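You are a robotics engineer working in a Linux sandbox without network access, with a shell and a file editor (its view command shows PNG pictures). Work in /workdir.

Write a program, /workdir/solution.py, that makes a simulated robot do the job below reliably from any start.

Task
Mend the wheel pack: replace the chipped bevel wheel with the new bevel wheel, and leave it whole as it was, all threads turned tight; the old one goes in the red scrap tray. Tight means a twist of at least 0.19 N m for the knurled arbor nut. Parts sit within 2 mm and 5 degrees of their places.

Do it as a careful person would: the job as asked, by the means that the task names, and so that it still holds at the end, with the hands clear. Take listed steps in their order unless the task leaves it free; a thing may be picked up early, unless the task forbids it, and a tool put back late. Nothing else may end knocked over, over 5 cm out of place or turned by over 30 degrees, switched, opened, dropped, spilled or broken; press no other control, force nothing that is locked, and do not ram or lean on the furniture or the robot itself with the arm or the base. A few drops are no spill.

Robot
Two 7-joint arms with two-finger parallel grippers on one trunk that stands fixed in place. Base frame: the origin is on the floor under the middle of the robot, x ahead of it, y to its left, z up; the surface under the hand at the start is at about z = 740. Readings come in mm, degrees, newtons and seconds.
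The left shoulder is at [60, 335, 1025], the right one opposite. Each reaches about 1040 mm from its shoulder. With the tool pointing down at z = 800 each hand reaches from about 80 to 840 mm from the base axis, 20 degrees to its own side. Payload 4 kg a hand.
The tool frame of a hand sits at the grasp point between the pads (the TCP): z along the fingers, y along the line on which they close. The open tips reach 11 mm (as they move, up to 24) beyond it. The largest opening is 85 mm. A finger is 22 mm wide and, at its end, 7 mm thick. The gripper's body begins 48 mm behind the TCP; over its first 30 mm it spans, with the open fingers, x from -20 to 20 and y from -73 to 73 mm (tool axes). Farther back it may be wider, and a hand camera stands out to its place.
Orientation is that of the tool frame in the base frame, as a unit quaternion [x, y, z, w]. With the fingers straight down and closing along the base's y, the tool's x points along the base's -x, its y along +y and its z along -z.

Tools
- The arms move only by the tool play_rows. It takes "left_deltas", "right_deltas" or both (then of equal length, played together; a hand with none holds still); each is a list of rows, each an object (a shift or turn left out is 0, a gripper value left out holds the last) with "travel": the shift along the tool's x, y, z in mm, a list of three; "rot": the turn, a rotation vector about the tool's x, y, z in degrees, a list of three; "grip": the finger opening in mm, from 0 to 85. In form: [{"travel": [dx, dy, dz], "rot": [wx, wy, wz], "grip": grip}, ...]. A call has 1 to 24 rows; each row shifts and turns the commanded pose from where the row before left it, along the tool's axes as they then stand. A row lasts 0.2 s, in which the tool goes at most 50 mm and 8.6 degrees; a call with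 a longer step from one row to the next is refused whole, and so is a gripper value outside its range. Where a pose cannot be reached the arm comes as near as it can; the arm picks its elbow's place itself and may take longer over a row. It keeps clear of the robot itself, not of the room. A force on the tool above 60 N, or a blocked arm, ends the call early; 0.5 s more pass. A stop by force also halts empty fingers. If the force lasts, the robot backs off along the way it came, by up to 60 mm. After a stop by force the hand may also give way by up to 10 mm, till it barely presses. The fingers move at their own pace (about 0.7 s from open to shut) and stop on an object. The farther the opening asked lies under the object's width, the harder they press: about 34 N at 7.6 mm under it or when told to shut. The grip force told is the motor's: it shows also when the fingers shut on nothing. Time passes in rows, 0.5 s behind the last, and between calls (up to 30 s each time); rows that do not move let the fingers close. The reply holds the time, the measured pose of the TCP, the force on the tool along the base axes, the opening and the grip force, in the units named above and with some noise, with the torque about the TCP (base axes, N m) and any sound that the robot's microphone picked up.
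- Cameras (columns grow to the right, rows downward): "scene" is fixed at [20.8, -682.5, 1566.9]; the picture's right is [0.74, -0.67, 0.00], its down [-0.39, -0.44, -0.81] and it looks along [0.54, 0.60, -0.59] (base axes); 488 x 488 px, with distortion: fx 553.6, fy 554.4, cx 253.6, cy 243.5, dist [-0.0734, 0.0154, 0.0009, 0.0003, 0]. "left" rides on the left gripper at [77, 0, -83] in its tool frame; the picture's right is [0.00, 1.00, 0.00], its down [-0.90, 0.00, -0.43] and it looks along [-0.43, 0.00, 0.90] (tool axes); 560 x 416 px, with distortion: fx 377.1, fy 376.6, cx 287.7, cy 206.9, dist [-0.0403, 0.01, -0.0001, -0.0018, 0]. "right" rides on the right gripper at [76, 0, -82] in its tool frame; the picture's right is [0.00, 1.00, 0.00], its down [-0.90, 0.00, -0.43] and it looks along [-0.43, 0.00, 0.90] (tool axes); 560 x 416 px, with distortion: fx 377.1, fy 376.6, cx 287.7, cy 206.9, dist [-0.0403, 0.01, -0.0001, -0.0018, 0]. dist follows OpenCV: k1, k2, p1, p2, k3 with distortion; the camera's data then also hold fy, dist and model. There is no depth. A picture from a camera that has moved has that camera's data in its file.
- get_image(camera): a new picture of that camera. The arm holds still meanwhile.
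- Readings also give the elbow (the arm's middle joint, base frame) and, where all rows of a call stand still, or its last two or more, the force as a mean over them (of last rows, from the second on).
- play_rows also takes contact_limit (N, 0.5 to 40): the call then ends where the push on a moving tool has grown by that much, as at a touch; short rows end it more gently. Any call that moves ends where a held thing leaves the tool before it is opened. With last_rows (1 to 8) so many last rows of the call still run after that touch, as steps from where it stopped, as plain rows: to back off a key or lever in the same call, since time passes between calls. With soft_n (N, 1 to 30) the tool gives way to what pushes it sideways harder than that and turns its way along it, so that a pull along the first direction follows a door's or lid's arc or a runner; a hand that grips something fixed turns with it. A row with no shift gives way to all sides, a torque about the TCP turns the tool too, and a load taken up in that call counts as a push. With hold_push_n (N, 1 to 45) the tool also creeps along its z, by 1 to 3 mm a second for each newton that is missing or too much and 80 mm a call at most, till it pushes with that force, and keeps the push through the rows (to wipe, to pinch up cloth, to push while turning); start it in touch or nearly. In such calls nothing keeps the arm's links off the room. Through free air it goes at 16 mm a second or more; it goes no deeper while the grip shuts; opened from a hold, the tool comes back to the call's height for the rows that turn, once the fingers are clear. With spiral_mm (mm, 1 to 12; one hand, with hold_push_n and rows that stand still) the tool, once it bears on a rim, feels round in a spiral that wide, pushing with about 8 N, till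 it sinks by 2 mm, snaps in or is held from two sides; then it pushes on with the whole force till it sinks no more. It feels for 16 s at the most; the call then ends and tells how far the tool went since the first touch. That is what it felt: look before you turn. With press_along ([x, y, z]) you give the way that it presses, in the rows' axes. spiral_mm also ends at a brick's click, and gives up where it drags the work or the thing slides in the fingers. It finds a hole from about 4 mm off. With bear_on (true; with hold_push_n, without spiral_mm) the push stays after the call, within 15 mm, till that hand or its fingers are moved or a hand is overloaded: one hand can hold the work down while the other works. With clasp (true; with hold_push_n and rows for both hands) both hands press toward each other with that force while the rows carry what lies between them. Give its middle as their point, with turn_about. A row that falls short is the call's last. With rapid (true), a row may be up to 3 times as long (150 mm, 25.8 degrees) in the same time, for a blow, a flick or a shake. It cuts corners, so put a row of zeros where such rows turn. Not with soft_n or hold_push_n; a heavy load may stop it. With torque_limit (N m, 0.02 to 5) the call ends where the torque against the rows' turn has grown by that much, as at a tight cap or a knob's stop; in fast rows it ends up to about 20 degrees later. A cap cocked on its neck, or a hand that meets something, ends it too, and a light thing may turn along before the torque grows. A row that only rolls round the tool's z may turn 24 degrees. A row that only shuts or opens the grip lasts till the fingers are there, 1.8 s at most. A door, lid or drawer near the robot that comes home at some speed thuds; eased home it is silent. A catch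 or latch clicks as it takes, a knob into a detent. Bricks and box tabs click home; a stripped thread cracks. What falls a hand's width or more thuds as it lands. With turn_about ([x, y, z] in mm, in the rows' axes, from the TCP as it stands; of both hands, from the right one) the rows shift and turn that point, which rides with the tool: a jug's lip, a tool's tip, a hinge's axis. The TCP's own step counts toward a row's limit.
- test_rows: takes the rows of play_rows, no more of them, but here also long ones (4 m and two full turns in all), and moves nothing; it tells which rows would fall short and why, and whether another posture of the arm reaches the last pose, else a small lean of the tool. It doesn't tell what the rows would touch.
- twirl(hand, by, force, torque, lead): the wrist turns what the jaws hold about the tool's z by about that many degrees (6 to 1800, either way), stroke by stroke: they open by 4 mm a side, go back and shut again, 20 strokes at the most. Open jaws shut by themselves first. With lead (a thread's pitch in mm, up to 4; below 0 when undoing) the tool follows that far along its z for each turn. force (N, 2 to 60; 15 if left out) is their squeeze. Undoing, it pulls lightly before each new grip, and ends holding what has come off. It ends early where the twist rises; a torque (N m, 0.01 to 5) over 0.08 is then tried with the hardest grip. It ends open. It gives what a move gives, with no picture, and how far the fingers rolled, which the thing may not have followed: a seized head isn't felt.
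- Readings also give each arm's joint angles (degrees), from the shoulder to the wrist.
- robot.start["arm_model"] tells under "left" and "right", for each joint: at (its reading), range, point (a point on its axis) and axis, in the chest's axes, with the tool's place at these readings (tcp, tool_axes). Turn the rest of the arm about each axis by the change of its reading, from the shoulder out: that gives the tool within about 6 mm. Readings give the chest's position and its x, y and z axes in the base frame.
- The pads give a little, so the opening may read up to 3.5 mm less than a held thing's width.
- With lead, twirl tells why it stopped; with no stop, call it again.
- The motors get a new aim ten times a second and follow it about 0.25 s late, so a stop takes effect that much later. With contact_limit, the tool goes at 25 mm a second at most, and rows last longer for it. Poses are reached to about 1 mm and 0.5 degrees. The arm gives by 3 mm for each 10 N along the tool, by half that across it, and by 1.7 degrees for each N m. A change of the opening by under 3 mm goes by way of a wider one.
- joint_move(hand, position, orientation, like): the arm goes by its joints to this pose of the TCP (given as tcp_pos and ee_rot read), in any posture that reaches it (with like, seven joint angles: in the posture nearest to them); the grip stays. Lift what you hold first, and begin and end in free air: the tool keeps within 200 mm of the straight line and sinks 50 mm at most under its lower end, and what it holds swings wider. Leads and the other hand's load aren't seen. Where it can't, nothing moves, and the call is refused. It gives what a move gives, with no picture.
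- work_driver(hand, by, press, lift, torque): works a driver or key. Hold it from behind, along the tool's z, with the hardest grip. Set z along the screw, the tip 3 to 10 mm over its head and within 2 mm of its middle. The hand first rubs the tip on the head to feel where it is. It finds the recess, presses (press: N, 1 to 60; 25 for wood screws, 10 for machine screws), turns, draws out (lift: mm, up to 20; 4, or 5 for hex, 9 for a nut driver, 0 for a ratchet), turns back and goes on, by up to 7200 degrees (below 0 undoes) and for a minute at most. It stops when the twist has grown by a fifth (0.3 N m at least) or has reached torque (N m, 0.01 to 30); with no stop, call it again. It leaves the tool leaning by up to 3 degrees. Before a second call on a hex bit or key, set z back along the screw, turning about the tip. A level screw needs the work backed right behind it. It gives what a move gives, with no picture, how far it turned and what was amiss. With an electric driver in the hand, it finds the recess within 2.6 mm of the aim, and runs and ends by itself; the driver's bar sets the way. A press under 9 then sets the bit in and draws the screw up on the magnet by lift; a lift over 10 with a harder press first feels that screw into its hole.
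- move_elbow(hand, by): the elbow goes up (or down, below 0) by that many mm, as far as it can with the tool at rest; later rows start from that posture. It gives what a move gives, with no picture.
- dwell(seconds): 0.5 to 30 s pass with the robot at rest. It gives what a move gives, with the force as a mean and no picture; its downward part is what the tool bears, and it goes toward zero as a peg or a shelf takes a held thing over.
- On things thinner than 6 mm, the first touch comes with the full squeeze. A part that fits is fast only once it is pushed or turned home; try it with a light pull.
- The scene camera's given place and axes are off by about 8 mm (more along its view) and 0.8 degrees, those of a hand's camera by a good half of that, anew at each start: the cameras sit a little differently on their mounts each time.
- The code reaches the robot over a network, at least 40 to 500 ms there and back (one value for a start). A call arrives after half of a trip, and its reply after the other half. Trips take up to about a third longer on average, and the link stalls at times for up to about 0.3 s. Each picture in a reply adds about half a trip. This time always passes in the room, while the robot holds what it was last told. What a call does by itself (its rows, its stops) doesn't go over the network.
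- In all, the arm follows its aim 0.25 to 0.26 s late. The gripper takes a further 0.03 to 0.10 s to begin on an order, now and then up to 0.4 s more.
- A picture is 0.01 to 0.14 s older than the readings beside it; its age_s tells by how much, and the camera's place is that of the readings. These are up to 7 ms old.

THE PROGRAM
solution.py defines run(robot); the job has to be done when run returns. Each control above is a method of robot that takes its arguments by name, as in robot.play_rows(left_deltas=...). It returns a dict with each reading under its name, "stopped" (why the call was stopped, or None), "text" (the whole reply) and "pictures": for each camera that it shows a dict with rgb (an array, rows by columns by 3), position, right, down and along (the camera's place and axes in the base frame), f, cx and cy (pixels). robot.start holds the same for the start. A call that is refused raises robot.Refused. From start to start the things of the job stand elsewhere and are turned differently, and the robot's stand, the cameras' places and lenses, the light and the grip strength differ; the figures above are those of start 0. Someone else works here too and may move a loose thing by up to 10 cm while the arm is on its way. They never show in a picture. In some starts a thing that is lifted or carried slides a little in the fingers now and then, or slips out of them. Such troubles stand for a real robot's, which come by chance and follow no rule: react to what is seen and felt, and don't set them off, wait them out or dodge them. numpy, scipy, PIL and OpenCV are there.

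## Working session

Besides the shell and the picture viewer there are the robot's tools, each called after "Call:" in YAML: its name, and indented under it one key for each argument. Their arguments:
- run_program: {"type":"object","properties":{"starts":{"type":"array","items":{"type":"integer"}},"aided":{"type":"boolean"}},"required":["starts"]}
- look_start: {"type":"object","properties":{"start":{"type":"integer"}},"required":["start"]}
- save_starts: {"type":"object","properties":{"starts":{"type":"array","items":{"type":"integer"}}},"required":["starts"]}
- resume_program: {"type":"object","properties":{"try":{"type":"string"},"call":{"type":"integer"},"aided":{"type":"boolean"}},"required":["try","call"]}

Start 0 reads:
t: 0.0
left_tcp_pos: [407.9, 212.4, 1167.7]
left_ee_rot: [0.0, 1.0, 0.0, 0.0]
left_force: [0.7, 0.3, -0.2]
left_ft_torque: [0.03, 0.01, 0.02]
left_opening: 85.4
left_grasp_force: 0.2
left_joint angles: [-1.6, 8.8, -24.8, 75.4, 3.7, 96.5, 157.5]
left_elbow: [117.0, 338.7, 1438.9]
right_tcp_pos: [343.7, -152.9, 1180.1]
right_ee_rot: [0.0, 1.0, 0.0, 0.0]
right_force: [0.1, 0.2, 0.2]
right_ft_torque: [0.04, 0.02, 0.02]
right_opening: 85.1
right_grasp_force: 0.0
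right_joint angles: [31.4, 3.2, -0.3, 78.7, 0.0, 98.1, 148.3]
right_elbow: [80.0, -324.0, 1442.7]
chest position: [0.2, -0.1, 1024.6]
chest axes: [[1.0, 0.0004, 0.0], [-0.0004, 1.0, 0.0], [0.0, 0.0, 1.0]]
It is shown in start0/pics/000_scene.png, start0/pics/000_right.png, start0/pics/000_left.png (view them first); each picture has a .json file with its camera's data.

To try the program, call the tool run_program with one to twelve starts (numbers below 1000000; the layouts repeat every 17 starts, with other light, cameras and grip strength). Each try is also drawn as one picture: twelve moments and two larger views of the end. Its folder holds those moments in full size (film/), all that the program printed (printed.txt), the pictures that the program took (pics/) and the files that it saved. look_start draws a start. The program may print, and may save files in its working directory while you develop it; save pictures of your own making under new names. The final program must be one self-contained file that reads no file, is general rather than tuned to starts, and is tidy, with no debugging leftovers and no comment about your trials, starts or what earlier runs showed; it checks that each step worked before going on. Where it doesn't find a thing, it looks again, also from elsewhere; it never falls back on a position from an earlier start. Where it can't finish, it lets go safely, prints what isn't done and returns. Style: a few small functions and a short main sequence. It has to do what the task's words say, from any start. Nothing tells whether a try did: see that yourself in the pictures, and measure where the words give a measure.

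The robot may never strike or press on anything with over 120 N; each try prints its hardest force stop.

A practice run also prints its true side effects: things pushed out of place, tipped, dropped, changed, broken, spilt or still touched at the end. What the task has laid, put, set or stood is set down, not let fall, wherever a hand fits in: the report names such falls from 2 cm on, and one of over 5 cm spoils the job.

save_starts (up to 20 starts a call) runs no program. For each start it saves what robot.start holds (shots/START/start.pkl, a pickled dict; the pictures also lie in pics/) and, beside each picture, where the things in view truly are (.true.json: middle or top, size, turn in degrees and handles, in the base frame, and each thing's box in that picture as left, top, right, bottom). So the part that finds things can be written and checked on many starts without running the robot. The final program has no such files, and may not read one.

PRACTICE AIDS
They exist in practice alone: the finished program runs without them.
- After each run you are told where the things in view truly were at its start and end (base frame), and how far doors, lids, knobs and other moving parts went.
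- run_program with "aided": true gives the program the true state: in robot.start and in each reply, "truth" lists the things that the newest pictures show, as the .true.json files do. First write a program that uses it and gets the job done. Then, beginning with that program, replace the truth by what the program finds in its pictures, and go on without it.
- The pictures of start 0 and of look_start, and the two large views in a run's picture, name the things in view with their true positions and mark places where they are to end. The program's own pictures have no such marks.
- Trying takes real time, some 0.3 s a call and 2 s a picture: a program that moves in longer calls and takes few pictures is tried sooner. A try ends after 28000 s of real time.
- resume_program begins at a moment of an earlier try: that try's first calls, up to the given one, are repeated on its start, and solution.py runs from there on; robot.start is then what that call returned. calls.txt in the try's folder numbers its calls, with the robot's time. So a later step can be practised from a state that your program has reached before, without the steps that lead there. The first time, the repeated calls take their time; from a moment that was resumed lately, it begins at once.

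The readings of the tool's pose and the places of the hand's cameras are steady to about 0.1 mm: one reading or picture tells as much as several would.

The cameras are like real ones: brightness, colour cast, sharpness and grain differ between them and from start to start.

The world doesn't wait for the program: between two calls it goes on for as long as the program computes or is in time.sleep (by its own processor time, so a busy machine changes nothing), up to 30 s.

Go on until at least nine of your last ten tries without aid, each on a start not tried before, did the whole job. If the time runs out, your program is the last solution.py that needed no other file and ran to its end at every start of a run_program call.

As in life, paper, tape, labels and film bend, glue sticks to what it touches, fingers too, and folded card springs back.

```bash
cd /workdir; ls -laR . | head -50; cat start0/pics/*.json; nproc; free -g; python3 -c "import numpy, scipy, cv2, PIL; print(numpy.__version__, scipy.__version__, cv2.__version__, PIL.__version__)"
```

```text
.:
total 16
drwxr-xr-x  4 agent agent 4096 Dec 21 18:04 .
drwxr-xr-x 22 root  root  4096 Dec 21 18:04 ..
drwxr-xr-x  2 agent agent 4096 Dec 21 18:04 pics
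drwxr-xr-x  3 agent agent 4096 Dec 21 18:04 start0

./pics:
total 8
drwxr-xr-x 2 agent agent 4096 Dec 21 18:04 .
drwxr-xr-x 4 agent agent 4096 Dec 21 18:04 ..

./start0:
total 12
drwxr-xr-x 3 agent agent 4096 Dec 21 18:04 .
drwxr-xr-x 4 agent agent 4096 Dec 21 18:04 ..
drwxr-xr-x 2 agent agent 4096 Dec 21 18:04 pics

./start0/pics:
total 824
drwxr-xr-x 2 agent agent   4096 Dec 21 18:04 .
drwxr-xr-x 3 agent agent   4096 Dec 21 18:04 ..
-rw-r--r-- 1 agent agent    269 Jan  1  1970 000_left.json
-rw-r--r-- 1 agent agent 268333 Jan  1  1970 000_left.png
-rw-r--r-- 1 agent agent    272 Jan  1  1970 000_right.json
-rw-r--r-- 1 agent agent 259735 Jan  1  1970 000_right.png
-rw-r--r-- 1 agent agent    273 Jan  1  1970 000_scene.json
-rw-r--r-- 1 agent agent 290192 Jan  1  1970 000_scene.png
{"position": [331.1, 212.6, 1250.2], "right": [-0.0011, 1.0, -0.0], "down": [0.9027, 0.0011, 0.4301], "along": [0.4301, 0.0004, -0.9027], "f": 377.1, "cx": 287.7, "cy": 206.9, "fy": 376.6, "dist": [-0.0403, 0.01, -0.0001, -0.0018, 0], "model": "radial", "age_s": 0.042}{"position": [267.4, -153.2, 1262.0], "right": [-0.0012, 1.0, 0.0001], "down": [0.9028, 0.0011, 0.4301], "along": [0.4301, 0.0007, -0.9028], "f": 377.1, "cx": 287.7, "cy": 206.9, "fy": 376.6, "dist": [-0.0403, 0.01, -0.0001, -0.0018, 0], "model": "radial", "age_s": 0.033}{"position": [20.8, -682.5, 1566.9], "right": [0.7447, -0.6674, 0.0], "down": [-0.391, -0.4362, -0.8104], "along": [0.5409, 0.6035, -0.5858], "f": 553.6, "cx": 253.6, "cy": 243.5, "fy": 554.4, "dist": [-0.0734, 0.0154, 0.0009, 0.0003, 0], "model": "radial", "age_s": 0.029}2
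               total        used        free      shared  buff/cache   available
Mem:               3           0           3           0           0           3
Swap:              0           0           0
2.3.5 1.16.1 4.12.0 12.3.0
```

View /workdir/start0/pics/000_scene.png

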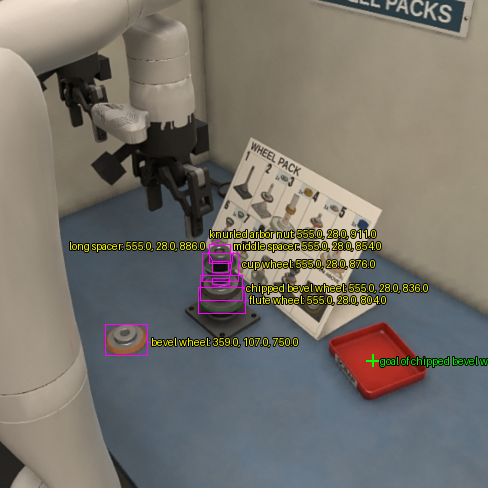

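View /workdir/start0/pics/000_right.png

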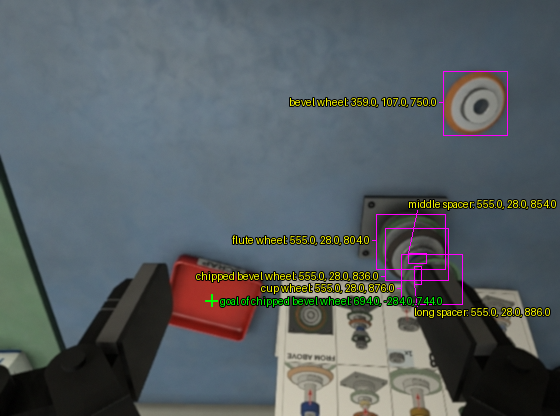

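View /workdir/start0/pics/000_left.png

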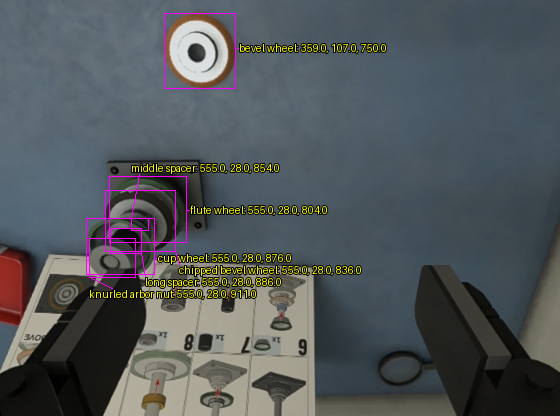

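Call:
save_starts:
  starts: [0,1,2,3,4,5,6,7,8,9,10,11,12,13,14,15,16]

```text
shots/0: start.pkl, pics/000_scene.true.json, pics/000_right.true.json, pics/000_left.true.json
shots/1: start.pkl, pics/000_scene.true.json, pics/000_right.true.json, pics/000_left.true.json
shots/2: start.pkl, pics/000_scene.true.json, pics/000_right.true.json, pics/000_left.true.json
shots/3: start.pkl, pics/000_scene.true.json, pics/000_right.true.json, pics/000_left.true.json
shots/4: start.pkl, pics/000_scene.true.json, pics/000_right.true.json, pics/000_left.true.json
shots/5: start.pkl, pics/000_scene.true.json, pics/000_right.true.json, pics/000_left.true.json
shots/6: start.pkl, pics/000_scene.true.json, pics/000_right.true.json, pics/000_left.true.json
shots/7: start.pkl, pics/000_scene.true.json, pics/000_right.true.json, pics/000_left.true.json
shots/8: start.pkl, pics/000_scene.true.json, pics/000_right.true.json, pics/000_left.true.json
shots/9: start.pkl, pics/000_scene.true.json, pics/000_right.true.json, pics/000_left.true.json
shots/10: start.pkl, pics/000_scene.true.json, pics/000_right.true.json, pics/000_left.true.json
shots/11: start.pkl, pics/000_scene.true.json, pics/000_right.true.json, pics/000_left.true.json
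shots/12: start.pkl, pics/000_scene.true.json, pics/000_right.true.json, pics/000_left.true.json
shots/13: start.pkl, pics/000_scene.true.json, pics/000_right.true.json, pics/000_left.true.json
shots/14: start.pkl, pics/000_scene.true.json, pics/000_right.true.json, pics/000_left.true.json
shots/15: start.pkl, pics/000_scene.true.json, pics/000_right.true.json, pics/000_left.true.json
shots/16: start.pkl, pics/000_scene.true.json, pics/000_right.true.json, pics/000_left.true.json
```

```bash
cd /workdir; ls -R shots/0; cat shots/0/pics/000_scene.true.json; echo; python3 -c "
import pickle
d=pickle.load(open('shots/0/start.pkl','rb'))
for k,v in d.items():
    if k=='pictures':
        for c,p in v.items():
            print(c,{a:(b.shape if a=='rgb' else b) for a,b in p.items()})
    else: print(k,v)
"
```

```text
shots/0:
pics
start.pkl

shots/0/pics:
000_left.json
000_left.png
000_left.true.json
000_right.json
000_right.png
000_right.true.json
000_scene.json
000_scene.png
000_scene.true.json
{"time_s": 0.0, "things": [{"name": "flute wheel", "centre": [555.0, 28.0, 804.0], "size": [100.0, 98.0, 20.0], "yaw": -90.0, "tilt": 0, "foot_top_z": [794.0, 814.0], "box": [198, 287, 245, 313]}, {"name": "bevel wheel", "centre": [359.0, 107.0, 750.0], "size": [88.0, 86.0, 20.0], "yaw": -114.0, "tilt": 0, "foot_top_z": [740.0, 760.0], "box": [105, 324, 147, 355]}, {"name": "middle spacer", "centre": [555.0, 28.0, 854.0], "size": [34.0, 34.0, 16.0], "yaw": -90.0, "tilt": 0, "foot_top_z": [846.0, 862.0], "box": [212, 278, 229, 284]}, {"name": "cup wheel", "centre": [555.0, 28.0, 876.0], "size": [75.0, 73.0, 28.0], "yaw": -90.0, "tilt": 0, "foot_top_z": [862.0, 890.0], "box": [202, 253, 238, 281]}, {"name": "long spacer", "centre": [555.0, 28.0, 886.0], "size": [32.0, 32.0, 32.0],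 "yaw": -90.0, "tilt": 0, "foot_top_z": [870.0, 902.0], "box": [212, 261, 228, 272]}, {"name": "knurled arbor nut", "centre": [555.0, 28.0, 911.0], "size": [43.0, 43.0, 16.0], "yaw": -90.0, "tilt": 0, "foot_top_z": [903.0, 919.0], "box": [209, 244, 230, 263]}, {"name": "chipped bevel wheel", "centre": [555.0, 28.0, 836.0], "size": [88.0, 86.0, 20.0], "yaw": -90.0, "tilt": 0, "foot_top_z": [826.0, 846.0], "box": [200, 275, 242, 300]}, {"name": "red scrap tray inside", "top": [694.0, -284.0, 744.0], "size": [140.0, 130.0], "yaw": 72.0}]}
stopped None
text t: 0.0
left_tcp_pos: [407.9, 212.4, 1167.7]
left_ee_rot: [0.0, 1.0, 0.0, 0.0]
left_force: [0.7, 0.3, -0.2]
left_ft_torque: [0.03, 0.01, 0.02]
left_opening: 85.4
left_grasp_force: 0.2
left_joint angles: [-1.6, 8.8, -24.8, 75.4, 3.7, 96.5, 157.5]
left_elbow: [117.0, 338.7, 1438.9]
right_tcp_pos: [343.7, -152.9, 1180.1]
right_ee_rot: [0.0, 1.0, 0.0, 0.0]
right_force: [0.1, 0.2, 0.2]
right_ft_torque: [0.04, 0.02, 0.02]
right_opening: 85.1
right_grasp_force: 0.0
right_joint angles: [31.4, 3.2, -0.3, 78.7, 0.0, 98.1, 148.3]
right_elbow: [80.0, -324.0, 1442.7]
chest position: [0.2, -0.1, 1024.6]
chest axes: [[1.0, 0.0004, 0.0], [-0.0004, 1.0, 0.0], [0.0, 0.0, 1.0]]
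t 0.0
left_tcp_pos [407.9, 212.4, 1167.7]
left_ee_rot [0.0, 1.0, 0.0, 0.0]
left_force [0.7, 0.3, -0.2]
left_ft_torque [0.03, 0.01, 0.02]
left_opening 85.4
left_grasp_force 0.2
left_joint angles [-1.6, 8.8, -24.8, 75.4, 3.7, 96.5, 157.5]
left_elbow [117.0, 338.7, 1438.9]
right_tcp_pos [343.7, -152.9, 1180.1]
right_ee_rot [0.0, 1.0, 0.0, 0.0]
right_force [0.1, 0.2, 0.2]
right_ft_torque [0.04, 0.02, 0.02]
right_opening 85.1
right_grasp_force 0.0
right_joint angles [31.4, 3.2, -0.3, 78.7, 0.0, 98.1, 148.3]
right_elbow [80.0, -324.0, 1442.7]
chest position [0.2, -0.1, 1024.6]
chest axes [[1.0, 0.0004, 0.0], [-0.0004, 1.0, 0.0], [0.0, 0.0, 1.0]]
scene {'position': array([  20.8, -682.5, 1566.9]), 'right': array([ 0.7447, -0.6674,  0.    ]), 'down': array([-0.391 , -0.4362, -0.8104]), 'along': array([ 0.5409,  0.6035, -0.5858]), 'f': 553.6, 'cx': 253.6, 'cy': 243.5, 'fy': 554.4, 'dist': array([-0.0734,  0.0154,  0.0009,  0.0003,  0.    ]), 'model': 'radial', 'age_s': 0.029, 'rgb': (488, 488, 3)}
right {'position': array([ 267.4, -153.2, 1262. ]), 'right': array([-1.2e-03,  1.0e+00,  1.0e-04]), 'down': array([0.9028, 0.0011, 0.4301]), 'along': array([ 4.301e-01,  7.000e-04, -9.028e-01]), 'f': 377.1, 'cx': 287.7, 'cy': 206.9, 'fy': 376.6, 'dist': array([-0.0403,  0.01  , -0.0001, -0.0018,  0.    ]), 'model': 'radial', 'age_s': 0.033, 'rgb': (416, 560, 3)}
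left {'position': array([ 331.1,  212.6, 1250.2]), 'right': array([-0.0011,  1.    , -0.    ]), 'down': array([0.9027, 0.0011, 0.4301]), 'along': array([ 4.301e-01,  4.000e-04, -9.027e-01]), 'f': 377.1, 'cx': 287.7, 'cy': 206.9, 'fy': 376.6, 'dist': array([-0.0403,  0.01  , -0.0001, -0.0018,  0.    ]), 'model': 'radial', 'age_s': 0.042, 'rgb': (416, 560, 3)}
arm_model {'left': {'at': [-1.63, 8.84, -24.77, 75.43, 3.71, 96.52, 157.52], 'range': [[-175.0, 175.0], [-126.0, 126.0], [-175.0, 175.0], [2.0, 145.0], [-175.0, 175.0], [-117.0, 117.0], [-175.0, 175.0]], 'point': [[60.0, 330.0, -128.4], [59.8, 335.4, 0.0], [92.0, 342.7, 207.9], [121.9, 337.7, 416.2], [310.8, 252.8, 440.2], [408.0, 212.4, 452.3], [407.9, 212.2, 284.8]], 'axis': [[0.0, 0.0, -1.0], [-0.0285, 0.9996, 0.0], [0.1537, 0.0044, 0.9881], [0.388, 0.9194, -0.0644], [0.9182, -0.3795, 0.1135], [0.382, 0.9242, -0.0001], [-0.0001, 0.0, -1.0]], 'slides': [False, False, False, False, False, False, False], 'tcp': [407.9, 212.2, 142.8], 'tool_axes': [[-1.0, -0.0003, 0.0001], [-0.0003, 1.0, 0.0], [-0.0001, 0.0, -1.0]]}, 'right': {'at': [31.45, 3.15, -0.3, 78.74, 0.01, 98.11, 148.28], 'range': [[-175.0, 175.0], [-126.0, 126.0], [-175.0, 175.0], [2.0, 145.0], [-175.0, 175.0], [-117.0, 117.0], [-175.0, 175.0]], 'point': [[60.0, -330.0, -128.4], [62.8, -334.6, 0.0], [76.0, -334.0, 210.1], [82.5, -322.5, 420.1], [254.6, -208.6, 449.5], [343.7, -153.2, 464.5], [343.6, -153.1, 297.0]], 'axis': [[0.0, 0.0, 1.0], [-0.5217, 0.8531, 0.0], [-0.0469, -0.0287, -0.9985], [-0.5261, 0.8504, 0.0003], [-0.8419, -0.5208, -0.1411], [-0.5261, 0.8504, 0.0], [0.0, 0.0, 1.0]], 'slides': [False, False, False, False, False, False, False], 'tcp': [343.6, -153.1, 155.0], 'tool_axes': [[-1.0, -0.0004, 0.0], [-0.0004, 1.0, 0.0], [0.0, 0.0, -1.0]]}}
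```

```bash
cd /workdir; python3 -c "
import json,pickle
for s in range(17):
    seen={}
    for c in ['scene','left','right']:
        t=json.load(open(f'shots/{s}/pics/000_{c}.true.json'))
        if isinstance(t,dict): t=t.get('things',t)
        for o in t:
            seen[o['name']]=o
    d=pickle.load(open(f'shots/{s}/start.pkl','rb'))
    print('---',s,d['left_tcp_pos'],d['right_tcp_pos'],d['pictures']['scene']['position'])
    for n,o in seen.items():
        print('  ',{k:v for k,v in o.items() if k!='box'})
"
```

```text
--- 0 [407.9, 212.4, 1167.7] [343.7, -152.9, 1180.1] [  20.8 -682.5 1566.9]
   {'name': 'flute wheel', 'centre': [555.0, 28.0, 804.0], 'size': [100.0, 98.0, 20.0], 'yaw': -90.0, 'tilt': 0, 'foot_top_z': [794.0, 814.0]}
   {'name': 'bevel wheel', 'centre': [359.0, 107.0, 750.0], 'size': [88.0, 86.0, 20.0], 'yaw': -114.0, 'tilt': 0, 'foot_top_z': [740.0, 760.0]}
   {'name': 'middle spacer', 'centre': [555.0, 28.0, 854.0], 'size': [34.0, 34.0, 16.0], 'yaw': -90.0, 'tilt': 0, 'foot_top_z': [846.0, 862.0]}
   {'name': 'cup wheel', 'centre': [555.0, 28.0, 876.0], 'size': [75.0, 73.0, 28.0], 'yaw': -90.0, 'tilt': 0, 'foot_top_z': [862.0, 890.0]}
   {'name': 'long spacer', 'centre': [555.0, 28.0, 886.0], 'size': [32.0, 32.0, 32.0], 'yaw': -90.0, 'tilt': 0, 'foot_top_z': [870.0, 902.0]}
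   {'name': 'knurled arbor nut', 'centre': [555.0, 28.0, 911.0], 'size': [43.0, 43.0, 16.0], 'yaw': -90.0, 'tilt': 0, 'foot_top_z': [903.0, 919.0]}
   {'name': 'chipped bevel wheel', 'centre': [555.0, 28.0, 836.0], 'size': [88.0, 86.0, 20.0], 'yaw': -90.0, 'tilt': 0, 'foot_top_z': [826.0, 846.0]}
   {'name': 'red scrap tray inside', 'top': [694.0, -284.0, 744.0], 'size': [140.0, 130.0], 'yaw': 72.0}
--- 1 [422.5, 181.1, 1105.2] [423.7, -178.9, 1099.3] [ 304.4  497.7 1593.5]
   {'name': 'flute wheel', 'centre': [555.0, 78.0, 804.0], 'size': [100.0, 98.0, 20.0], 'yaw': -90.0, 'tilt': 0, 'foot_top_z': [794.0, 814.0]}
   {'name': 'bevel wheel', 'centre': [478.0, 210.0, 750.0], 'size': [88.0, 86.0, 20.0], 'yaw': -74.0, 'tilt': 0, 'foot_top_z': [740.0, 760.0]}
   {'name': 'middle spacer', 'centre': [555.0, 78.0, 854.0], 'size': [34.0, 34.0, 16.0], 'yaw': -90.0, 'tilt': 0, 'foot_top_z': [846.0, 862.0]}
   {'name': 'cup wheel', 'centre': [555.0, 78.0, 876.0], 'size': [75.0, 73.0, 28.0], 'yaw': -90.0, 'tilt': 0, 'foot_top_z': [862.0, 890.0]}
   {'name': 'long spacer', 'centre': [555.0, 78.0, 886.0], 'size': [32.0, 32.0, 32.0], 'yaw': -90.0, 'tilt': 0, 'foot_top_z': [870.0, 902.0]}
   {'name': 'knurled arbor nut', 'centre': [555.0, 78.0, 911.0], 'size': [43.0, 43.0, 16.0], 'yaw': -90.0, 'tilt': 0, 'foot_top_z': [903.0, 919.0]}
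   {'name': 'chipped bevel wheel', 'centre': [555.0, 78.0, 836.0], 'size': [88.0, 86.0, 20.0], 'yaw': -90.0, 'tilt': 0, 'foot_top_z': [826.0, 846.0]}
   {'name': 'red scrap tray inside', 'top': [543.0, -259.0, 744.0], 'size': [140.0, 130.0], 'yaw': 76.0}
   {'name': 'red scrap tray', 'centre': [543.0, -259.0, 754.0], 'size': [150.0, 140.0, 28.0], 'yaw': -104.0, 'tilt': 0, 'foot_top_z': [740.0, 768.0]}
--- 2 [341.3, 157.9, 1187.8] [445.8, -112.8, 1105.2] [ 319.1 -575.6 1475.6]
   {'name': 'flute wheel', 'centre': [555.0, 78.0, 804.0], 'size': [100.0, 98.0, 20.0], 'yaw': -90.0, 'tilt': 0, 'foot_top_z': [794.0, 814.0]}
   {'name': 'bevel wheel', 'centre': [632.0, 208.0, 750.0], 'size': [88.0, 86.0, 20.0], 'yaw': -174.0, 'tilt': 0, 'foot_top_z': [740.0, 760.0]}
   {'name': 'middle spacer', 'centre': [555.0, 78.0, 854.0], 'size': [34.0, 34.0, 16.0], 'yaw': -90.0, 'tilt': 0, 'foot_top_z': [846.0, 862.0]}
   {'name': 'cup wheel', 'centre': [555.0, 78.0, 876.0], 'size': [75.0, 73.0, 28.0], 'yaw': -90.0, 'tilt': 0, 'foot_top_z': [862.0, 890.0]}
   {'name': 'long spacer', 'centre': [555.0, 78.0, 886.0], 'size': [32.0, 32.0, 32.0], 'yaw': -90.0, 'tilt': 0, 'foot_top_z': [870.0, 902.0]}
   {'name': 'knurled arbor nut', 'centre': [555.0, 78.0, 911.0], 'size': [43.0, 43.0, 16.0], 'yaw': -90.0, 'tilt': 0, 'foot_top_z': [903.0, 919.0]}
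   {'name': 'chipped bevel wheel', 'centre': [555.0, 78.0, 836.0], 'size': [88.0, 86.0, 20.0], 'yaw': -90.0, 'tilt': 0, 'foot_top_z': [826.0, 846.0]}
   {'name': 'red scrap tray inside', 'top': [485.0, -112.0, 744.0], 'size': [140.0, 130.0], 'yaw': 99.0}
   {'name': 'red scrap tray', 'centre': [485.0, -112.0, 754.0], 'size': [150.0, 140.0, 28.0], 'yaw': -81.0, 'tilt': 0, 'foot_top_z': [740.0, 768.0]}
--- 3 [444.1, 313.1, 1107.4] [355.0, -124.3, 1155.2] [ -333.1 -1080.8  1737.3]
   {'name': 'flute wheel', 'centre': [555.0, 78.0, 804.0], 'size': [100.0, 98.0, 20.0], 'yaw': -90.0, 'tilt': 0, 'foot_top_z': [794.0, 814.0]}
   {'name': 'bevel wheel', 'centre': [553.0, 256.0, 750.0], 'size': [88.0, 86.0, 20.0], 'yaw': -15.0, 'tilt': 0, 'foot_top_z': [740.0, 760.0]}
   {'name': 'middle spacer', 'centre': [555.0, 78.0, 854.0], 'size': [34.0, 34.0, 16.0], 'yaw': -90.0, 'tilt': 0, 'foot_top_z': [846.0, 862.0]}
   {'name': 'cup wheel', 'centre': [555.0, 78.0, 876.0], 'size': [75.0, 73.0, 28.0], 'yaw': -90.0, 'tilt': 0, 'foot_top_z': [862.0, 890.0]}
   {'name': 'long spacer', 'centre': [555.0, 78.0, 886.0], 'size': [32.0, 32.0, 32.0], 'yaw': -90.0, 'tilt': 0, 'foot_top_z': [870.0, 902.0]}
   {'name': 'knurled arbor nut', 'centre': [555.0, 78.0, 911.0], 'size': [43.0, 43.0, 16.0], 'yaw': -90.0, 'tilt': 0, 'foot_top_z': [903.0, 919.0]}
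   {'name': 'chipped bevel wheel', 'centre': [555.0, 78.0, 836.0], 'size': [88.0, 86.0, 20.0], 'yaw': -90.0, 'tilt': 0, 'foot_top_z': [826.0, 846.0]}
   {'name': 'red scrap tray inside', 'top': [487.0, -191.0, 744.0], 'size': [140.0, 130.0], 'yaw': 51.0}
   {'name': 'red scrap tray', 'centre': [487.0, -191.0, 754.0], 'size': [150.0, 140.0, 28.0], 'yaw': -129.0, 'tilt': 0, 'foot_top_z': [740.0, 768.0]}
--- 4 [444.3, 118.7, 1124.2] [454.8, -298.1, 1096.0] [-661.  -807.8 1912.7]
   {'name': 'flute wheel', 'centre': [655.0, -22.0, 804.0], 'size': [100.0, 98.0, 20.0], 'yaw': -90.0, 'tilt': 0, 'foot_top_z': [794.0, 814.0]}
   {'name': 'bevel wheel', 'centre': [487.0, 76.0, 750.0], 'size': [88.0, 86.0, 20.0], 'yaw': -118.0, 'tilt': 0, 'foot_top_z': [740.0, 760.0]}
   {'name': 'middle spacer', 'centre': [655.0, -22.0, 854.0], 'size': [34.0, 34.0, 16.0], 'yaw': -90.0, 'tilt': 0, 'foot_top_z': [846.0, 862.0]}
   {'name': 'cup wheel', 'centre': [655.0, -22.0, 876.0], 'size': [75.0, 73.0, 28.0], 'yaw': -90.0, 'tilt': 0, 'foot_top_z': [862.0, 890.0]}
   {'name': 'long spacer', 'centre': [655.0, -22.0, 886.0], 'size': [32.0, 32.0, 32.0], 'yaw': -90.0, 'tilt': 0, 'foot_top_z': [870.0, 902.0]}
   {'name': 'knurled arbor nut', 'centre': [655.0, -22.0, 911.0], 'size': [43.0, 43.0, 16.0], 'yaw': -90.0, 'tilt': 0, 'foot_top_z': [903.0, 919.0]}
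   {'name': 'chipped bevel wheel', 'centre': [655.0, -22.0, 836.0], 'size': [88.0, 86.0, 20.0], 'yaw': -90.0, 'tilt': 0, 'foot_top_z': [826.0, 846.0]}
   {'name': 'red scrap tray inside', 'top': [632.0, -359.0, 744.0], 'size': [140.0, 130.0], 'yaw': 103.0}
   {'name': 'red scrap tray', 'centre': [632.0, -359.0, 754.0], 'size': [150.0, 140.0, 28.0], 'yaw': -77.0, 'tilt': 0, 'foot_top_z': [740.0, 768.0]}
--- 5 [442.3, 125.8, 1130.6] [406.2, -216.3, 1107.3] [ 423.6 -738.3 1572.3]
   {'name': 'flute wheel', 'centre': [655.0, -122.0, 804.0], 'size': [100.0, 98.0, 20.0], 'yaw': -90.0, 'tilt': 0, 'foot_top_z': [794.0, 814.0]}
   {'name': 'bevel wheel', 'centre': [583.0, 208.0, 750.0], 'size': [88.0, 86.0, 20.0], 'yaw': -73.0, 'tilt': 0, 'foot_top_z': [740.0, 760.0]}
   {'name': 'middle spacer', 'centre': [655.0, -122.0, 854.0], 'size': [34.0, 34.0, 16.0], 'yaw': -90.0, 'tilt': 0, 'foot_top_z': [846.0, 862.0]}
   {'name': 'cup wheel', 'centre': [655.0, -122.0, 876.0], 'size': [75.0, 73.0, 28.0], 'yaw': -90.0, 'tilt': 0, 'foot_top_z': [862.0, 890.0]}
   {'name': 'long spacer', 'centre': [655.0, -122.0, 886.0], 'size': [32.0, 32.0, 32.0], 'yaw': -90.0, 'tilt': 0, 'foot_top_z': [870.0, 902.0]}
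   {'name': 'knurled arbor nut', 'centre': [655.0, -122.0, 911.0], 'size': [43.0, 43.0, 16.0], 'yaw': -90.0, 'tilt': 0, 'foot_top_z': [903.0, 919.0]}
   {'name': 'chipped bevel wheel', 'centre': [655.0, -122.0, 836.0], 'size': [88.0, 86.0, 20.0], 'yaw': -90.0, 'tilt': 0, 'foot_top_z': [826.0, 846.0]}
   {'name': 'red scrap tray inside', 'top': [650.0, -354.0, 744.0], 'size': [140.0, 130.0], 'yaw': 65.0}
--- 6 [400.0, 226.6, 1161.3] [339.2, -163.0, 1171.0] [  55.4 -600.3 1441.3]
   {'name': 'flute wheel', 'centre': [605.0, 28.0, 804.0], 'size': [100.0, 98.0, 20.0], 'yaw': -90.0, 'tilt': 0, 'foot_top_z': [794.0, 814.0]}
   {'name': 'bevel wheel', 'centre': [525.0, 175.0, 750.0], 'size': [88.0, 86.0, 20.0], 'yaw': -136.0, 'tilt': 0, 'foot_top_z': [740.0, 760.0]}
   {'name': 'middle spacer', 'centre': [605.0, 28.0, 854.0], 'size': [34.0, 34.0, 16.0], 'yaw': -90.0, 'tilt': 0, 'foot_top_z': [846.0, 862.0]}
   {'name': 'cup wheel', 'centre': [605.0, 28.0, 876.0], 'size': [75.0, 73.0, 28.0], 'yaw': -90.0, 'tilt': 0, 'foot_top_z': [862.0, 890.0]}
   {'name': 'long spacer', 'centre': [605.0, 28.0, 886.0], 'size': [32.0, 32.0, 32.0], 'yaw': -90.0, 'tilt': 0, 'foot_top_z': [870.0, 902.0]}
   {'name': 'knurled arbor nut', 'centre': [605.0, 28.0, 911.0], 'size': [43.0, 43.0, 16.0], 'yaw': -90.0, 'tilt': 0, 'foot_top_z': [903.0, 919.0]}
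   {'name': 'chipped bevel wheel', 'centre': [605.0, 28.0, 836.0], 'size': [88.0, 86.0, 20.0], 'yaw': -90.0, 'tilt': 0, 'foot_top_z': [826.0, 846.0]}
   {'name': 'red scrap tray inside', 'top': [597.0, -242.0, 744.0], 'size': [140.0, 130.0], 'yaw': 75.0}
--- 7 [394.0, 237.9, 1170.6] [441.7, -127.9, 1111.3] [ 205.1 -632.  1512.9]
   {'name': 'flute wheel', 'centre': [655.0, 78.0, 804.0], 'size': [100.0, 98.0, 20.0], 'yaw': -90.0, 'tilt': 0, 'foot_top_z': [794.0, 814.0]}
   {'name': 'bevel wheel', 'centre': [602.0, 222.0, 750.0], 'size': [88.0, 86.0, 20.0], 'yaw': 88.0, 'tilt': 0, 'foot_top_z': [740.0, 760.0]}
   {'name': 'middle spacer', 'centre': [655.0, 78.0, 854.0], 'size': [34.0, 34.0, 16.0], 'yaw': -90.0, 'tilt': 0, 'foot_top_z': [846.0, 862.0]}
   {'name': 'cup wheel', 'centre': [655.0, 78.0, 876.0], 'size': [75.0, 73.0, 28.0], 'yaw': -90.0, 'tilt': 0, 'foot_top_z': [862.0, 890.0]}
   {'name': 'long spacer', 'centre': [655.0, 78.0, 886.0], 'size': [32.0, 32.0, 32.0], 'yaw': -90.0, 'tilt': 0, 'foot_top_z': [870.0, 902.0]}
   {'name': 'knurled arbor nut', 'centre': [655.0, 78.0, 911.0], 'size': [43.0, 43.0, 16.0], 'yaw': -90.0, 'tilt': 0, 'foot_top_z': [903.0, 919.0]}
   {'name': 'chipped bevel wheel', 'centre': [655.0, 78.0, 836.0], 'size': [88.0, 86.0, 20.0], 'yaw': -90.0, 'tilt': 0, 'foot_top_z': [826.0, 846.0]}
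   {'name': 'red scrap tray inside', 'top': [587.0, -251.0, 744.0], 'size': [140.0, 130.0], 'yaw': 54.0}
   {'name': 'red scrap tray', 'centre': [587.0, -251.0, 754.0], 'size': [150.0, 140.0, 28.0], 'yaw': -126.0, 'tilt': 0, 'foot_top_z': [740.0, 768.0]}
--- 8 [378.5, 261.2, 1191.8] [451.8, -84.4, 1124.7] [ 263.3 -896.2 1634. ]
   {'name': 'flute wheel', 'centre': [555.0, 78.0, 804.0], 'size': [100.0, 98.0, 20.0], 'yaw': -90.0, 'tilt': 0, 'foot_top_z': [794.0, 814.0]}
   {'name': 'bevel wheel', 'centre': [586.0, 241.0, 750.0], 'size': [88.0, 86.0, 20.0], 'yaw': -66.0, 'tilt': 0, 'foot_top_z': [740.0, 760.0]}
   {'name': 'middle spacer', 'centre': [555.0, 78.0, 854.0], 'size': [34.0, 34.0, 16.0], 'yaw': -90.0, 'tilt': 0, 'foot_top_z': [846.0, 862.0]}
   {'name': 'cup wheel', 'centre': [555.0, 78.0, 876.0], 'size': [75.0, 73.0, 28.0], 'yaw': -90.0, 'tilt': 0, 'foot_top_z': [862.0, 890.0]}
   {'name': 'long spacer', 'centre': [555.0, 78.0, 886.0], 'size': [32.0, 32.0, 32.0], 'yaw': -90.0, 'tilt': 0, 'foot_top_z': [870.0, 902.0]}
   {'name': 'knurled arbor nut', 'centre': [555.0, 78.0, 911.0], 'size': [43.0, 43.0, 16.0], 'yaw': -90.0, 'tilt': 0, 'foot_top_z': [903.0, 919.0]}
   {'name': 'chipped bevel wheel', 'centre': [555.0, 78.0, 836.0], 'size': [88.0, 86.0, 20.0], 'yaw': -90.0, 'tilt': 0, 'foot_top_z': [826.0, 846.0]}
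   {'name': 'red scrap tray inside', 'top': [528.0, -176.0, 744.0], 'size': [140.0, 130.0], 'yaw': 87.0}
   {'name': 'red scrap tray', 'centre': [528.0, -176.0, 754.0], 'size': [150.0, 140.0, 28.0], 'yaw': -93.0, 'tilt': 0, 'foot_top_z': [740.0, 768.0]}
--- 9 [384.4, 252.9, 1183.0] [449.0, -99.7, 1075.6] [ 305.6  540.7 1551.7]
   {'name': 'flute wheel', 'centre': [555.0, 78.0, 804.0], 'size': [100.0, 98.0, 20.0], 'yaw': -90.0, 'tilt': 0, 'foot_top_z': [794.0, 814.0]}
   {'name': 'bevel wheel', 'centre': [593.0, 234.0, 750.0], 'size': [88.0, 86.0, 20.0], 'yaw': -77.0, 'tilt': 0, 'foot_top_z': [740.0, 760.0]}
   {'name': 'middle spacer', 'centre': [555.0, 78.0, 854.0], 'size': [34.0, 34.0, 16.0], 'yaw': -90.0, 'tilt': 0, 'foot_top_z': [846.0, 862.0]}
   {'name': 'cup wheel', 'centre': [555.0, 78.0, 876.0], 'size': [75.0, 73.0, 28.0], 'yaw': -90.0, 'tilt': 0, 'foot_top_z': [862.0, 890.0]}
   {'name': 'long spacer', 'centre': [555.0, 78.0, 886.0], 'size': [32.0, 32.0, 32.0], 'yaw': -90.0, 'tilt': 0, 'foot_top_z': [870.0, 902.0]}
   {'name': 'knurled arbor nut', 'centre': [555.0, 78.0, 911.0], 'size': [43.0, 43.0, 16.0], 'yaw': -90.0, 'tilt': 0, 'foot_top_z': [903.0, 919.0]}
   {'name': 'chipped bevel wheel', 'centre': [555.0, 78.0, 836.0], 'size': [88.0, 86.0, 20.0], 'yaw': -90.0, 'tilt': 0, 'foot_top_z': [826.0, 846.0]}
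   {'name': 'red scrap tray inside', 'top': [544.0, -207.0, 744.0], 'size': [140.0, 130.0], 'yaw': 91.0}
   {'name': 'red scrap tray', 'centre': [544.0, -207.0, 754.0], 'size': [150.0, 140.0, 28.0], 'yaw': -89.0, 'tilt': 0, 'foot_top_z': [740.0, 768.0]}
--- 10 [398.1, 230.2, 1114.1] [435.6, -147.6, 1127.4] [ 463.3 -536.3 1548.6]
   {'name': 'flute wheel', 'centre': [605.0, 78.0, 804.0], 'size': [100.0, 98.0, 20.0], 'yaw': -90.0, 'tilt': 0, 'foot_top_z': [794.0, 814.0]}
   {'name': 'bevel wheel', 'centre': [655.0, 292.0, 750.0], 'size': [88.0, 86.0, 20.0], 'yaw': -24.0, 'tilt': 0, 'foot_top_z': [740.0, 760.0]}
   {'name': 'middle spacer', 'centre': [605.0, 78.0, 854.0], 'size': [34.0, 34.0, 16.0], 'yaw': -90.0, 'tilt': 0, 'foot_top_z': [846.0, 862.0]}
   {'name': 'cup wheel', 'centre': [605.0, 78.0, 876.0], 'size': [75.0, 73.0, 28.0], 'yaw': -90.0, 'tilt': 0, 'foot_top_z': [862.0, 890.0]}
   {'name': 'long spacer', 'centre': [605.0, 78.0, 886.0], 'size': [32.0, 32.0, 32.0], 'yaw': -90.0, 'tilt': 0, 'foot_top_z': [870.0, 902.0]}
   {'name': 'knurled arbor nut', 'centre': [605.0, 78.0, 911.0], 'size': [43.0, 43.0, 16.0], 'yaw': -90.0, 'tilt': 0, 'foot_top_z': [903.0, 919.0]}
   {'name': 'chipped bevel wheel', 'centre': [605.0, 78.0, 836.0], 'size': [88.0, 86.0, 20.0], 'yaw': -90.0, 'tilt': 0, 'foot_top_z': [826.0, 846.0]}
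   {'name': 'red scrap tray inside', 'top': [590.0, -149.0, 744.0], 'size': [140.0, 130.0], 'yaw': 113.0}
   {'name': 'red scrap tray', 'centre': [590.0, -149.0, 754.0], 'size': [150.0, 140.0, 28.0], 'yaw': -67.0, 'tilt': 0, 'foot_top_z': [740.0, 768.0]}
--- 11 [434.2, 150.9, 1120.6] [413.7, -200.7, 1114.2] [ 404.6 -687.3 1499.7]
   {'name': 'flute wheel', 'centre': [555.0, -22.0, 804.0], 'size': [100.0, 98.0, 20.0], 'yaw': -90.0, 'tilt': 0, 'foot_top_z': [794.0, 814.0]}
   {'name': 'bevel wheel', 'centre': [700.0, 219.0, 750.0], 'size': [88.0, 86.0, 20.0], 'yaw': -153.0, 'tilt': 0, 'foot_top_z': [740.0, 760.0]}
   {'name': 'middle spacer', 'centre': [555.0, -22.0, 854.0], 'size': [34.0, 34.0, 16.0], 'yaw': -90.0, 'tilt': 0, 'foot_top_z': [846.0, 862.0]}
   {'name': 'cup wheel', 'centre': [555.0, -22.0, 876.0], 'size': [75.0, 73.0, 28.0], 'yaw': -90.0, 'tilt': 0, 'foot_top_z': [862.0, 890.0]}
   {'name': 'long spacer', 'centre': [555.0, -22.0, 886.0], 'size': [32.0, 32.0, 32.0], 'yaw': -90.0, 'tilt': 0, 'foot_top_z': [870.0, 902.0]}
   {'name': 'knurled arbor nut', 'centre': [555.0, -22.0, 911.0], 'size': [43.0, 43.0, 16.0], 'yaw': -90.0, 'tilt': 0, 'foot_top_z': [903.0, 919.0]}
   {'name': 'chipped bevel wheel', 'centre': [555.0, -22.0, 836.0], 'size': [88.0, 86.0, 20.0], 'yaw': -90.0, 'tilt': 0, 'foot_top_z': [826.0, 846.0]}
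   {'name': 'red scrap tray inside', 'top': [510.0, -252.0, 744.0], 'size': [140.0, 130.0], 'yaw': 61.0}
   {'name': 'red scrap tray', 'centre': [510.0, -252.0, 754.0], 'size': [150.0, 140.0, 28.0], 'yaw': -119.0, 'tilt': 0, 'foot_top_z': [740.0, 768.0]}
--- 12 [423.1, 180.1, 1129.5] [390.7, -242.6, 1163.0] [ -289.4 -1138.   1905.2]
   {'name': 'flute wheel', 'centre': [655.0, -22.0, 804.0], 'size': [100.0, 98.0, 20.0], 'yaw': -90.0, 'tilt': 0, 'foot_top_z': [794.0, 814.0]}
   {'name': 'bevel wheel', 'centre': [541.0, 70.0, 750.0], 'size': [88.0, 86.0, 20.0], 'yaw': 171.0, 'tilt': 0, 'foot_top_z': [740.0, 760.0]}
   {'name': 'middle spacer', 'centre': [655.0, -22.0, 854.0], 'size': [34.0, 34.0, 16.0], 'yaw': -90.0, 'tilt': 0, 'foot_top_z': [846.0, 862.0]}
   {'name': 'cup wheel', 'centre': [655.0, -22.0, 876.0], 'size': [75.0, 73.0, 28.0], 'yaw': -90.0, 'tilt': 0, 'foot_top_z': [862.0, 890.0]}
   {'name': 'long spacer', 'centre': [655.0, -22.0, 886.0], 'size': [32.0, 32.0, 32.0], 'yaw': -90.0, 'tilt': 0, 'foot_top_z': [870.0, 902.0]}
   {'name': 'knurled arbor nut', 'centre': [655.0, -22.0, 911.0], 'size': [43.0, 43.0, 16.0], 'yaw': -90.0, 'tilt': 0, 'foot_top_z': [903.0, 919.0]}
   {'name': 'chipped bevel wheel', 'centre': [655.0, -22.0, 836.0], 'size': [88.0, 86.0, 20.0], 'yaw': -90.0, 'tilt': 0, 'foot_top_z': [826.0, 846.0]}
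   {'name': 'red scrap tray inside', 'top': [748.0, -277.0, 744.0], 'size': [140.0, 130.0], 'yaw': 76.0}
--- 13 [419.8, 187.7, 1101.4] [439.3, -135.8, 1131.7] [ 162.7   -9.7 1779.7]
   {'name': 'flute wheel', 'centre': [555.0, 28.0, 804.0], 'size': [100.0, 98.0, 20.0], 'yaw': -90.0, 'tilt': 0, 'foot_top_z': [794.0, 814.0]}
   {'name': 'bevel wheel', 'centre': [511.0, 180.0, 750.0], 'size': [88.0, 86.0, 20.0], 'yaw': -106.0, 'tilt': 0, 'foot_top_z': [740.0, 760.0]}
   {'name': 'middle spacer', 'centre': [555.0, 28.0, 854.0], 'size': [34.0, 34.0, 16.0], 'yaw': -90.0, 'tilt': 0, 'foot_top_z': [846.0, 862.0]}
   {'name': 'cup wheel', 'centre': [555.0, 28.0, 876.0], 'size': [75.0, 73.0, 28.0], 'yaw': -90.0, 'tilt': 0, 'foot_top_z': [862.0, 890.0]}
   {'name': 'long spacer', 'centre': [555.0, 28.0, 886.0], 'size': [32.0, 32.0, 32.0], 'yaw': -90.0, 'tilt': 0, 'foot_top_z': [870.0, 902.0]}
   {'name': 'knurled arbor nut', 'centre': [555.0, 28.0, 911.0], 'size': [43.0, 43.0, 16.0], 'yaw': -90.0, 'tilt': 0, 'foot_top_z': [903.0, 919.0]}
   {'name': 'chipped bevel wheel', 'centre': [555.0, 28.0, 836.0], 'size': [88.0, 86.0, 20.0], 'yaw': -90.0, 'tilt': 0, 'foot_top_z': [826.0, 846.0]}
   {'name': 'red scrap tray inside', 'top': [477.0, -182.0, 744.0], 'size': [140.0, 130.0], 'yaw': 103.0}
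   {'name': 'red scrap tray', 'centre': [477.0, -182.0, 754.0], 'size': [150.0, 140.0, 28.0], 'yaw': -77.0, 'tilt': 0, 'foot_top_z': [740.0, 768.0]}
--- 14 [414.7, 198.5, 1153.3] [412.2, -204.0, 1147.7] [  357.  -1036.8  1616. ]
   {'name': 'flute wheel', 'centre': [605.0, 28.0, 804.0], 'size': [100.0, 98.0, 20.0], 'yaw': -90.0, 'tilt': 0, 'foot_top_z': [794.0, 814.0]}
   {'name': 'bevel wheel', 'centre': [580.0, 265.0, 750.0], 'size': [88.0, 86.0, 20.0], 'yaw': 162.0, 'tilt': 0, 'foot_top_z': [740.0, 760.0]}
   {'name': 'middle spacer', 'centre': [605.0, 28.0, 854.0], 'size': [34.0, 34.0, 16.0], 'yaw': -90.0, 'tilt': 0, 'foot_top_z': [846.0, 862.0]}
   {'name': 'cup wheel', 'centre': [605.0, 28.0, 876.0], 'size': [75.0, 73.0, 28.0], 'yaw': -90.0, 'tilt': 0, 'foot_top_z': [862.0, 890.0]}
   {'name': 'long spacer', 'centre': [605.0, 28.0, 886.0], 'size': [32.0, 32.0, 32.0], 'yaw': -90.0, 'tilt': 0, 'foot_top_z': [870.0, 902.0]}
   {'name': 'knurled arbor nut', 'centre': [605.0, 28.0, 911.0], 'size': [43.0, 43.0, 16.0], 'yaw': -90.0, 'tilt': 0, 'foot_top_z': [903.0, 919.0]}
   {'name': 'chipped bevel wheel', 'centre': [605.0, 28.0, 836.0], 'size': [88.0, 86.0, 20.0], 'yaw': -90.0, 'tilt': 0, 'foot_top_z': [826.0, 846.0]}
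   {'name': 'red scrap tray inside', 'top': [612.0, -272.0, 744.0], 'size': [140.0, 130.0], 'yaw': 65.0}
--- 15 [410.4, 207.9, 1110.4] [437.6, -141.0, 1115.5] [ 331.6 -682.5 1454.4]
   {'name': 'flute wheel', 'centre': [555.0, 28.0, 804.0], 'size': [100.0, 98.0, 20.0], 'yaw': -90.0, 'tilt': 0, 'foot_top_z': [794.0, 814.0]}
   {'name': 'bevel wheel', 'centre': [473.0, 167.0, 750.0], 'size': [88.0, 86.0, 20.0], 'yaw': 123.0, 'tilt': 0, 'foot_top_z': [740.0, 760.0]}
   {'name': 'middle spacer', 'centre': [555.0, 28.0, 854.0], 'size': [34.0, 34.0, 16.0], 'yaw': -90.0, 'tilt': 0, 'foot_top_z': [846.0, 862.0]}
   {'name': 'cup wheel', 'centre': [555.0, 28.0, 876.0], 'size': [75.0, 73.0, 28.0], 'yaw': -90.0, 'tilt': 0, 'foot_top_z': [862.0, 890.0]}
   {'name': 'long spacer', 'centre': [555.0, 28.0, 886.0], 'size': [32.0, 32.0, 32.0], 'yaw': -90.0, 'tilt': 0, 'foot_top_z': [870.0, 902.0]}
   {'name': 'knurled arbor nut', 'centre': [555.0, 28.0, 911.0], 'size': [43.0, 43.0, 16.0], 'yaw': -90.0, 'tilt': 0, 'foot_top_z': [903.0, 919.0]}
   {'name': 'chipped bevel wheel', 'centre': [555.0, 28.0, 836.0], 'size': [88.0, 86.0, 20.0], 'yaw': -90.0, 'tilt': 0, 'foot_top_z': [826.0, 846.0]}
   {'name': 'red scrap tray inside', 'top': [504.0, -246.0, 744.0], 'size': [140.0, 130.0], 'yaw': 85.0}
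   {'name': 'red scrap tray', 'centre': [504.0, -246.0, 754.0], 'size': [150.0, 140.0, 28.0], 'yaw': -95.0, 'tilt': 0, 'foot_top_z': [740.0, 768.0]}
--- 16 [413.7, 200.2, 1157.7] [361.6, -104.0, 1143.5] [ 416.9  495.  1656.1]
   {'name': 'flute wheel', 'centre': [605.0, 28.0, 804.0], 'size': [100.0, 98.0, 20.0], 'yaw': -90.0, 'tilt': 0, 'foot_top_z': [794.0, 814.0]}
   {'name': 'bevel wheel', 'centre': [653.0, 252.0, 750.0], 'size': [88.0, 86.0, 20.0], 'yaw': -13.0, 'tilt': 0, 'foot_top_z': [740.0, 760.0]}
   {'name': 'middle spacer', 'centre': [605.0, 28.0, 854.0], 'size': [34.0, 34.0, 16.0], 'yaw': -90.0, 'tilt': 0, 'foot_top_z': [846.0, 862.0]}
   {'name': 'cup wheel', 'centre': [605.0, 28.0, 876.0], 'size': [75.0, 73.0, 28.0], 'yaw': -90.0, 'tilt': 0, 'foot_top_z': [862.0, 890.0]}
   {'name': 'long spacer', 'centre': [605.0, 28.0, 886.0], 'size': [32.0, 32.0, 32.0], 'yaw': -90.0, 'tilt': 0, 'foot_top_z': [870.0, 902.0]}
   {'name': 'knurled arbor nut', 'centre': [605.0, 28.0, 911.0], 'size': [43.0, 43.0, 16.0], 'yaw': -90.0, 'tilt': 0, 'foot_top_z': [903.0, 919.0]}
   {'name': 'chipped bevel wheel', 'centre': [605.0, 28.0, 836.0], 'size': [88.0, 86.0, 20.0], 'yaw': -90.0, 'tilt': 0, 'foot_top_z': [826.0, 846.0]}
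   {'name': 'red scrap tray inside', 'top': [574.0, -176.0, 744.0], 'size': [140.0, 130.0], 'yaw': 65.0}
```

```bash
cd /workdir; mkdir -p view; cat > mont.py <<'E'
import sys, numpy as np
from PIL import Image, ImageDraw
def montage(files, out, cols, scale=1.0, labels=None):
    ims=[Image.open(f).convert('RGB') if isinstance(f,str) else Image.fromarray(f) for f in files]
    ims=[i.resize((int(i.width*scale),int(i.height*scale)),Image.LANCZOS) for i in ims]
    w=max(i.width for i in ims); h=max(i.height for i in ims)
    rows=(len(ims)+cols-1)//cols
    M=Image.new('RGB',(w*cols,h*rows))
    for k,i in enumerate(ims):
        d=ImageDraw.Draw(i); d.text((3,3),str(labels[k]) if labels else str(k),fill=(255,255,0))
        M.paste(i,((k%cols)*w,(k//cols)*h))
    M.save(out)
if __name__=='__main__':
    montage(sys.argv[4:],sys.argv[1],int(sys.argv[2]),float(sys.argv[3]),[f[-22:] for f in sys.argv[4:]])
E
python3 -c "
from mont import montage
montage([f'shots/{s}/pics/000_scene.png' for s in range(9)],'view/a.png',3)
montage([f'shots/{s}/pics/000_scene.png' for s in range(9,17)],'view/b.png',3,labels=list(range(9,17)))
"
```

```text
(no output)
```

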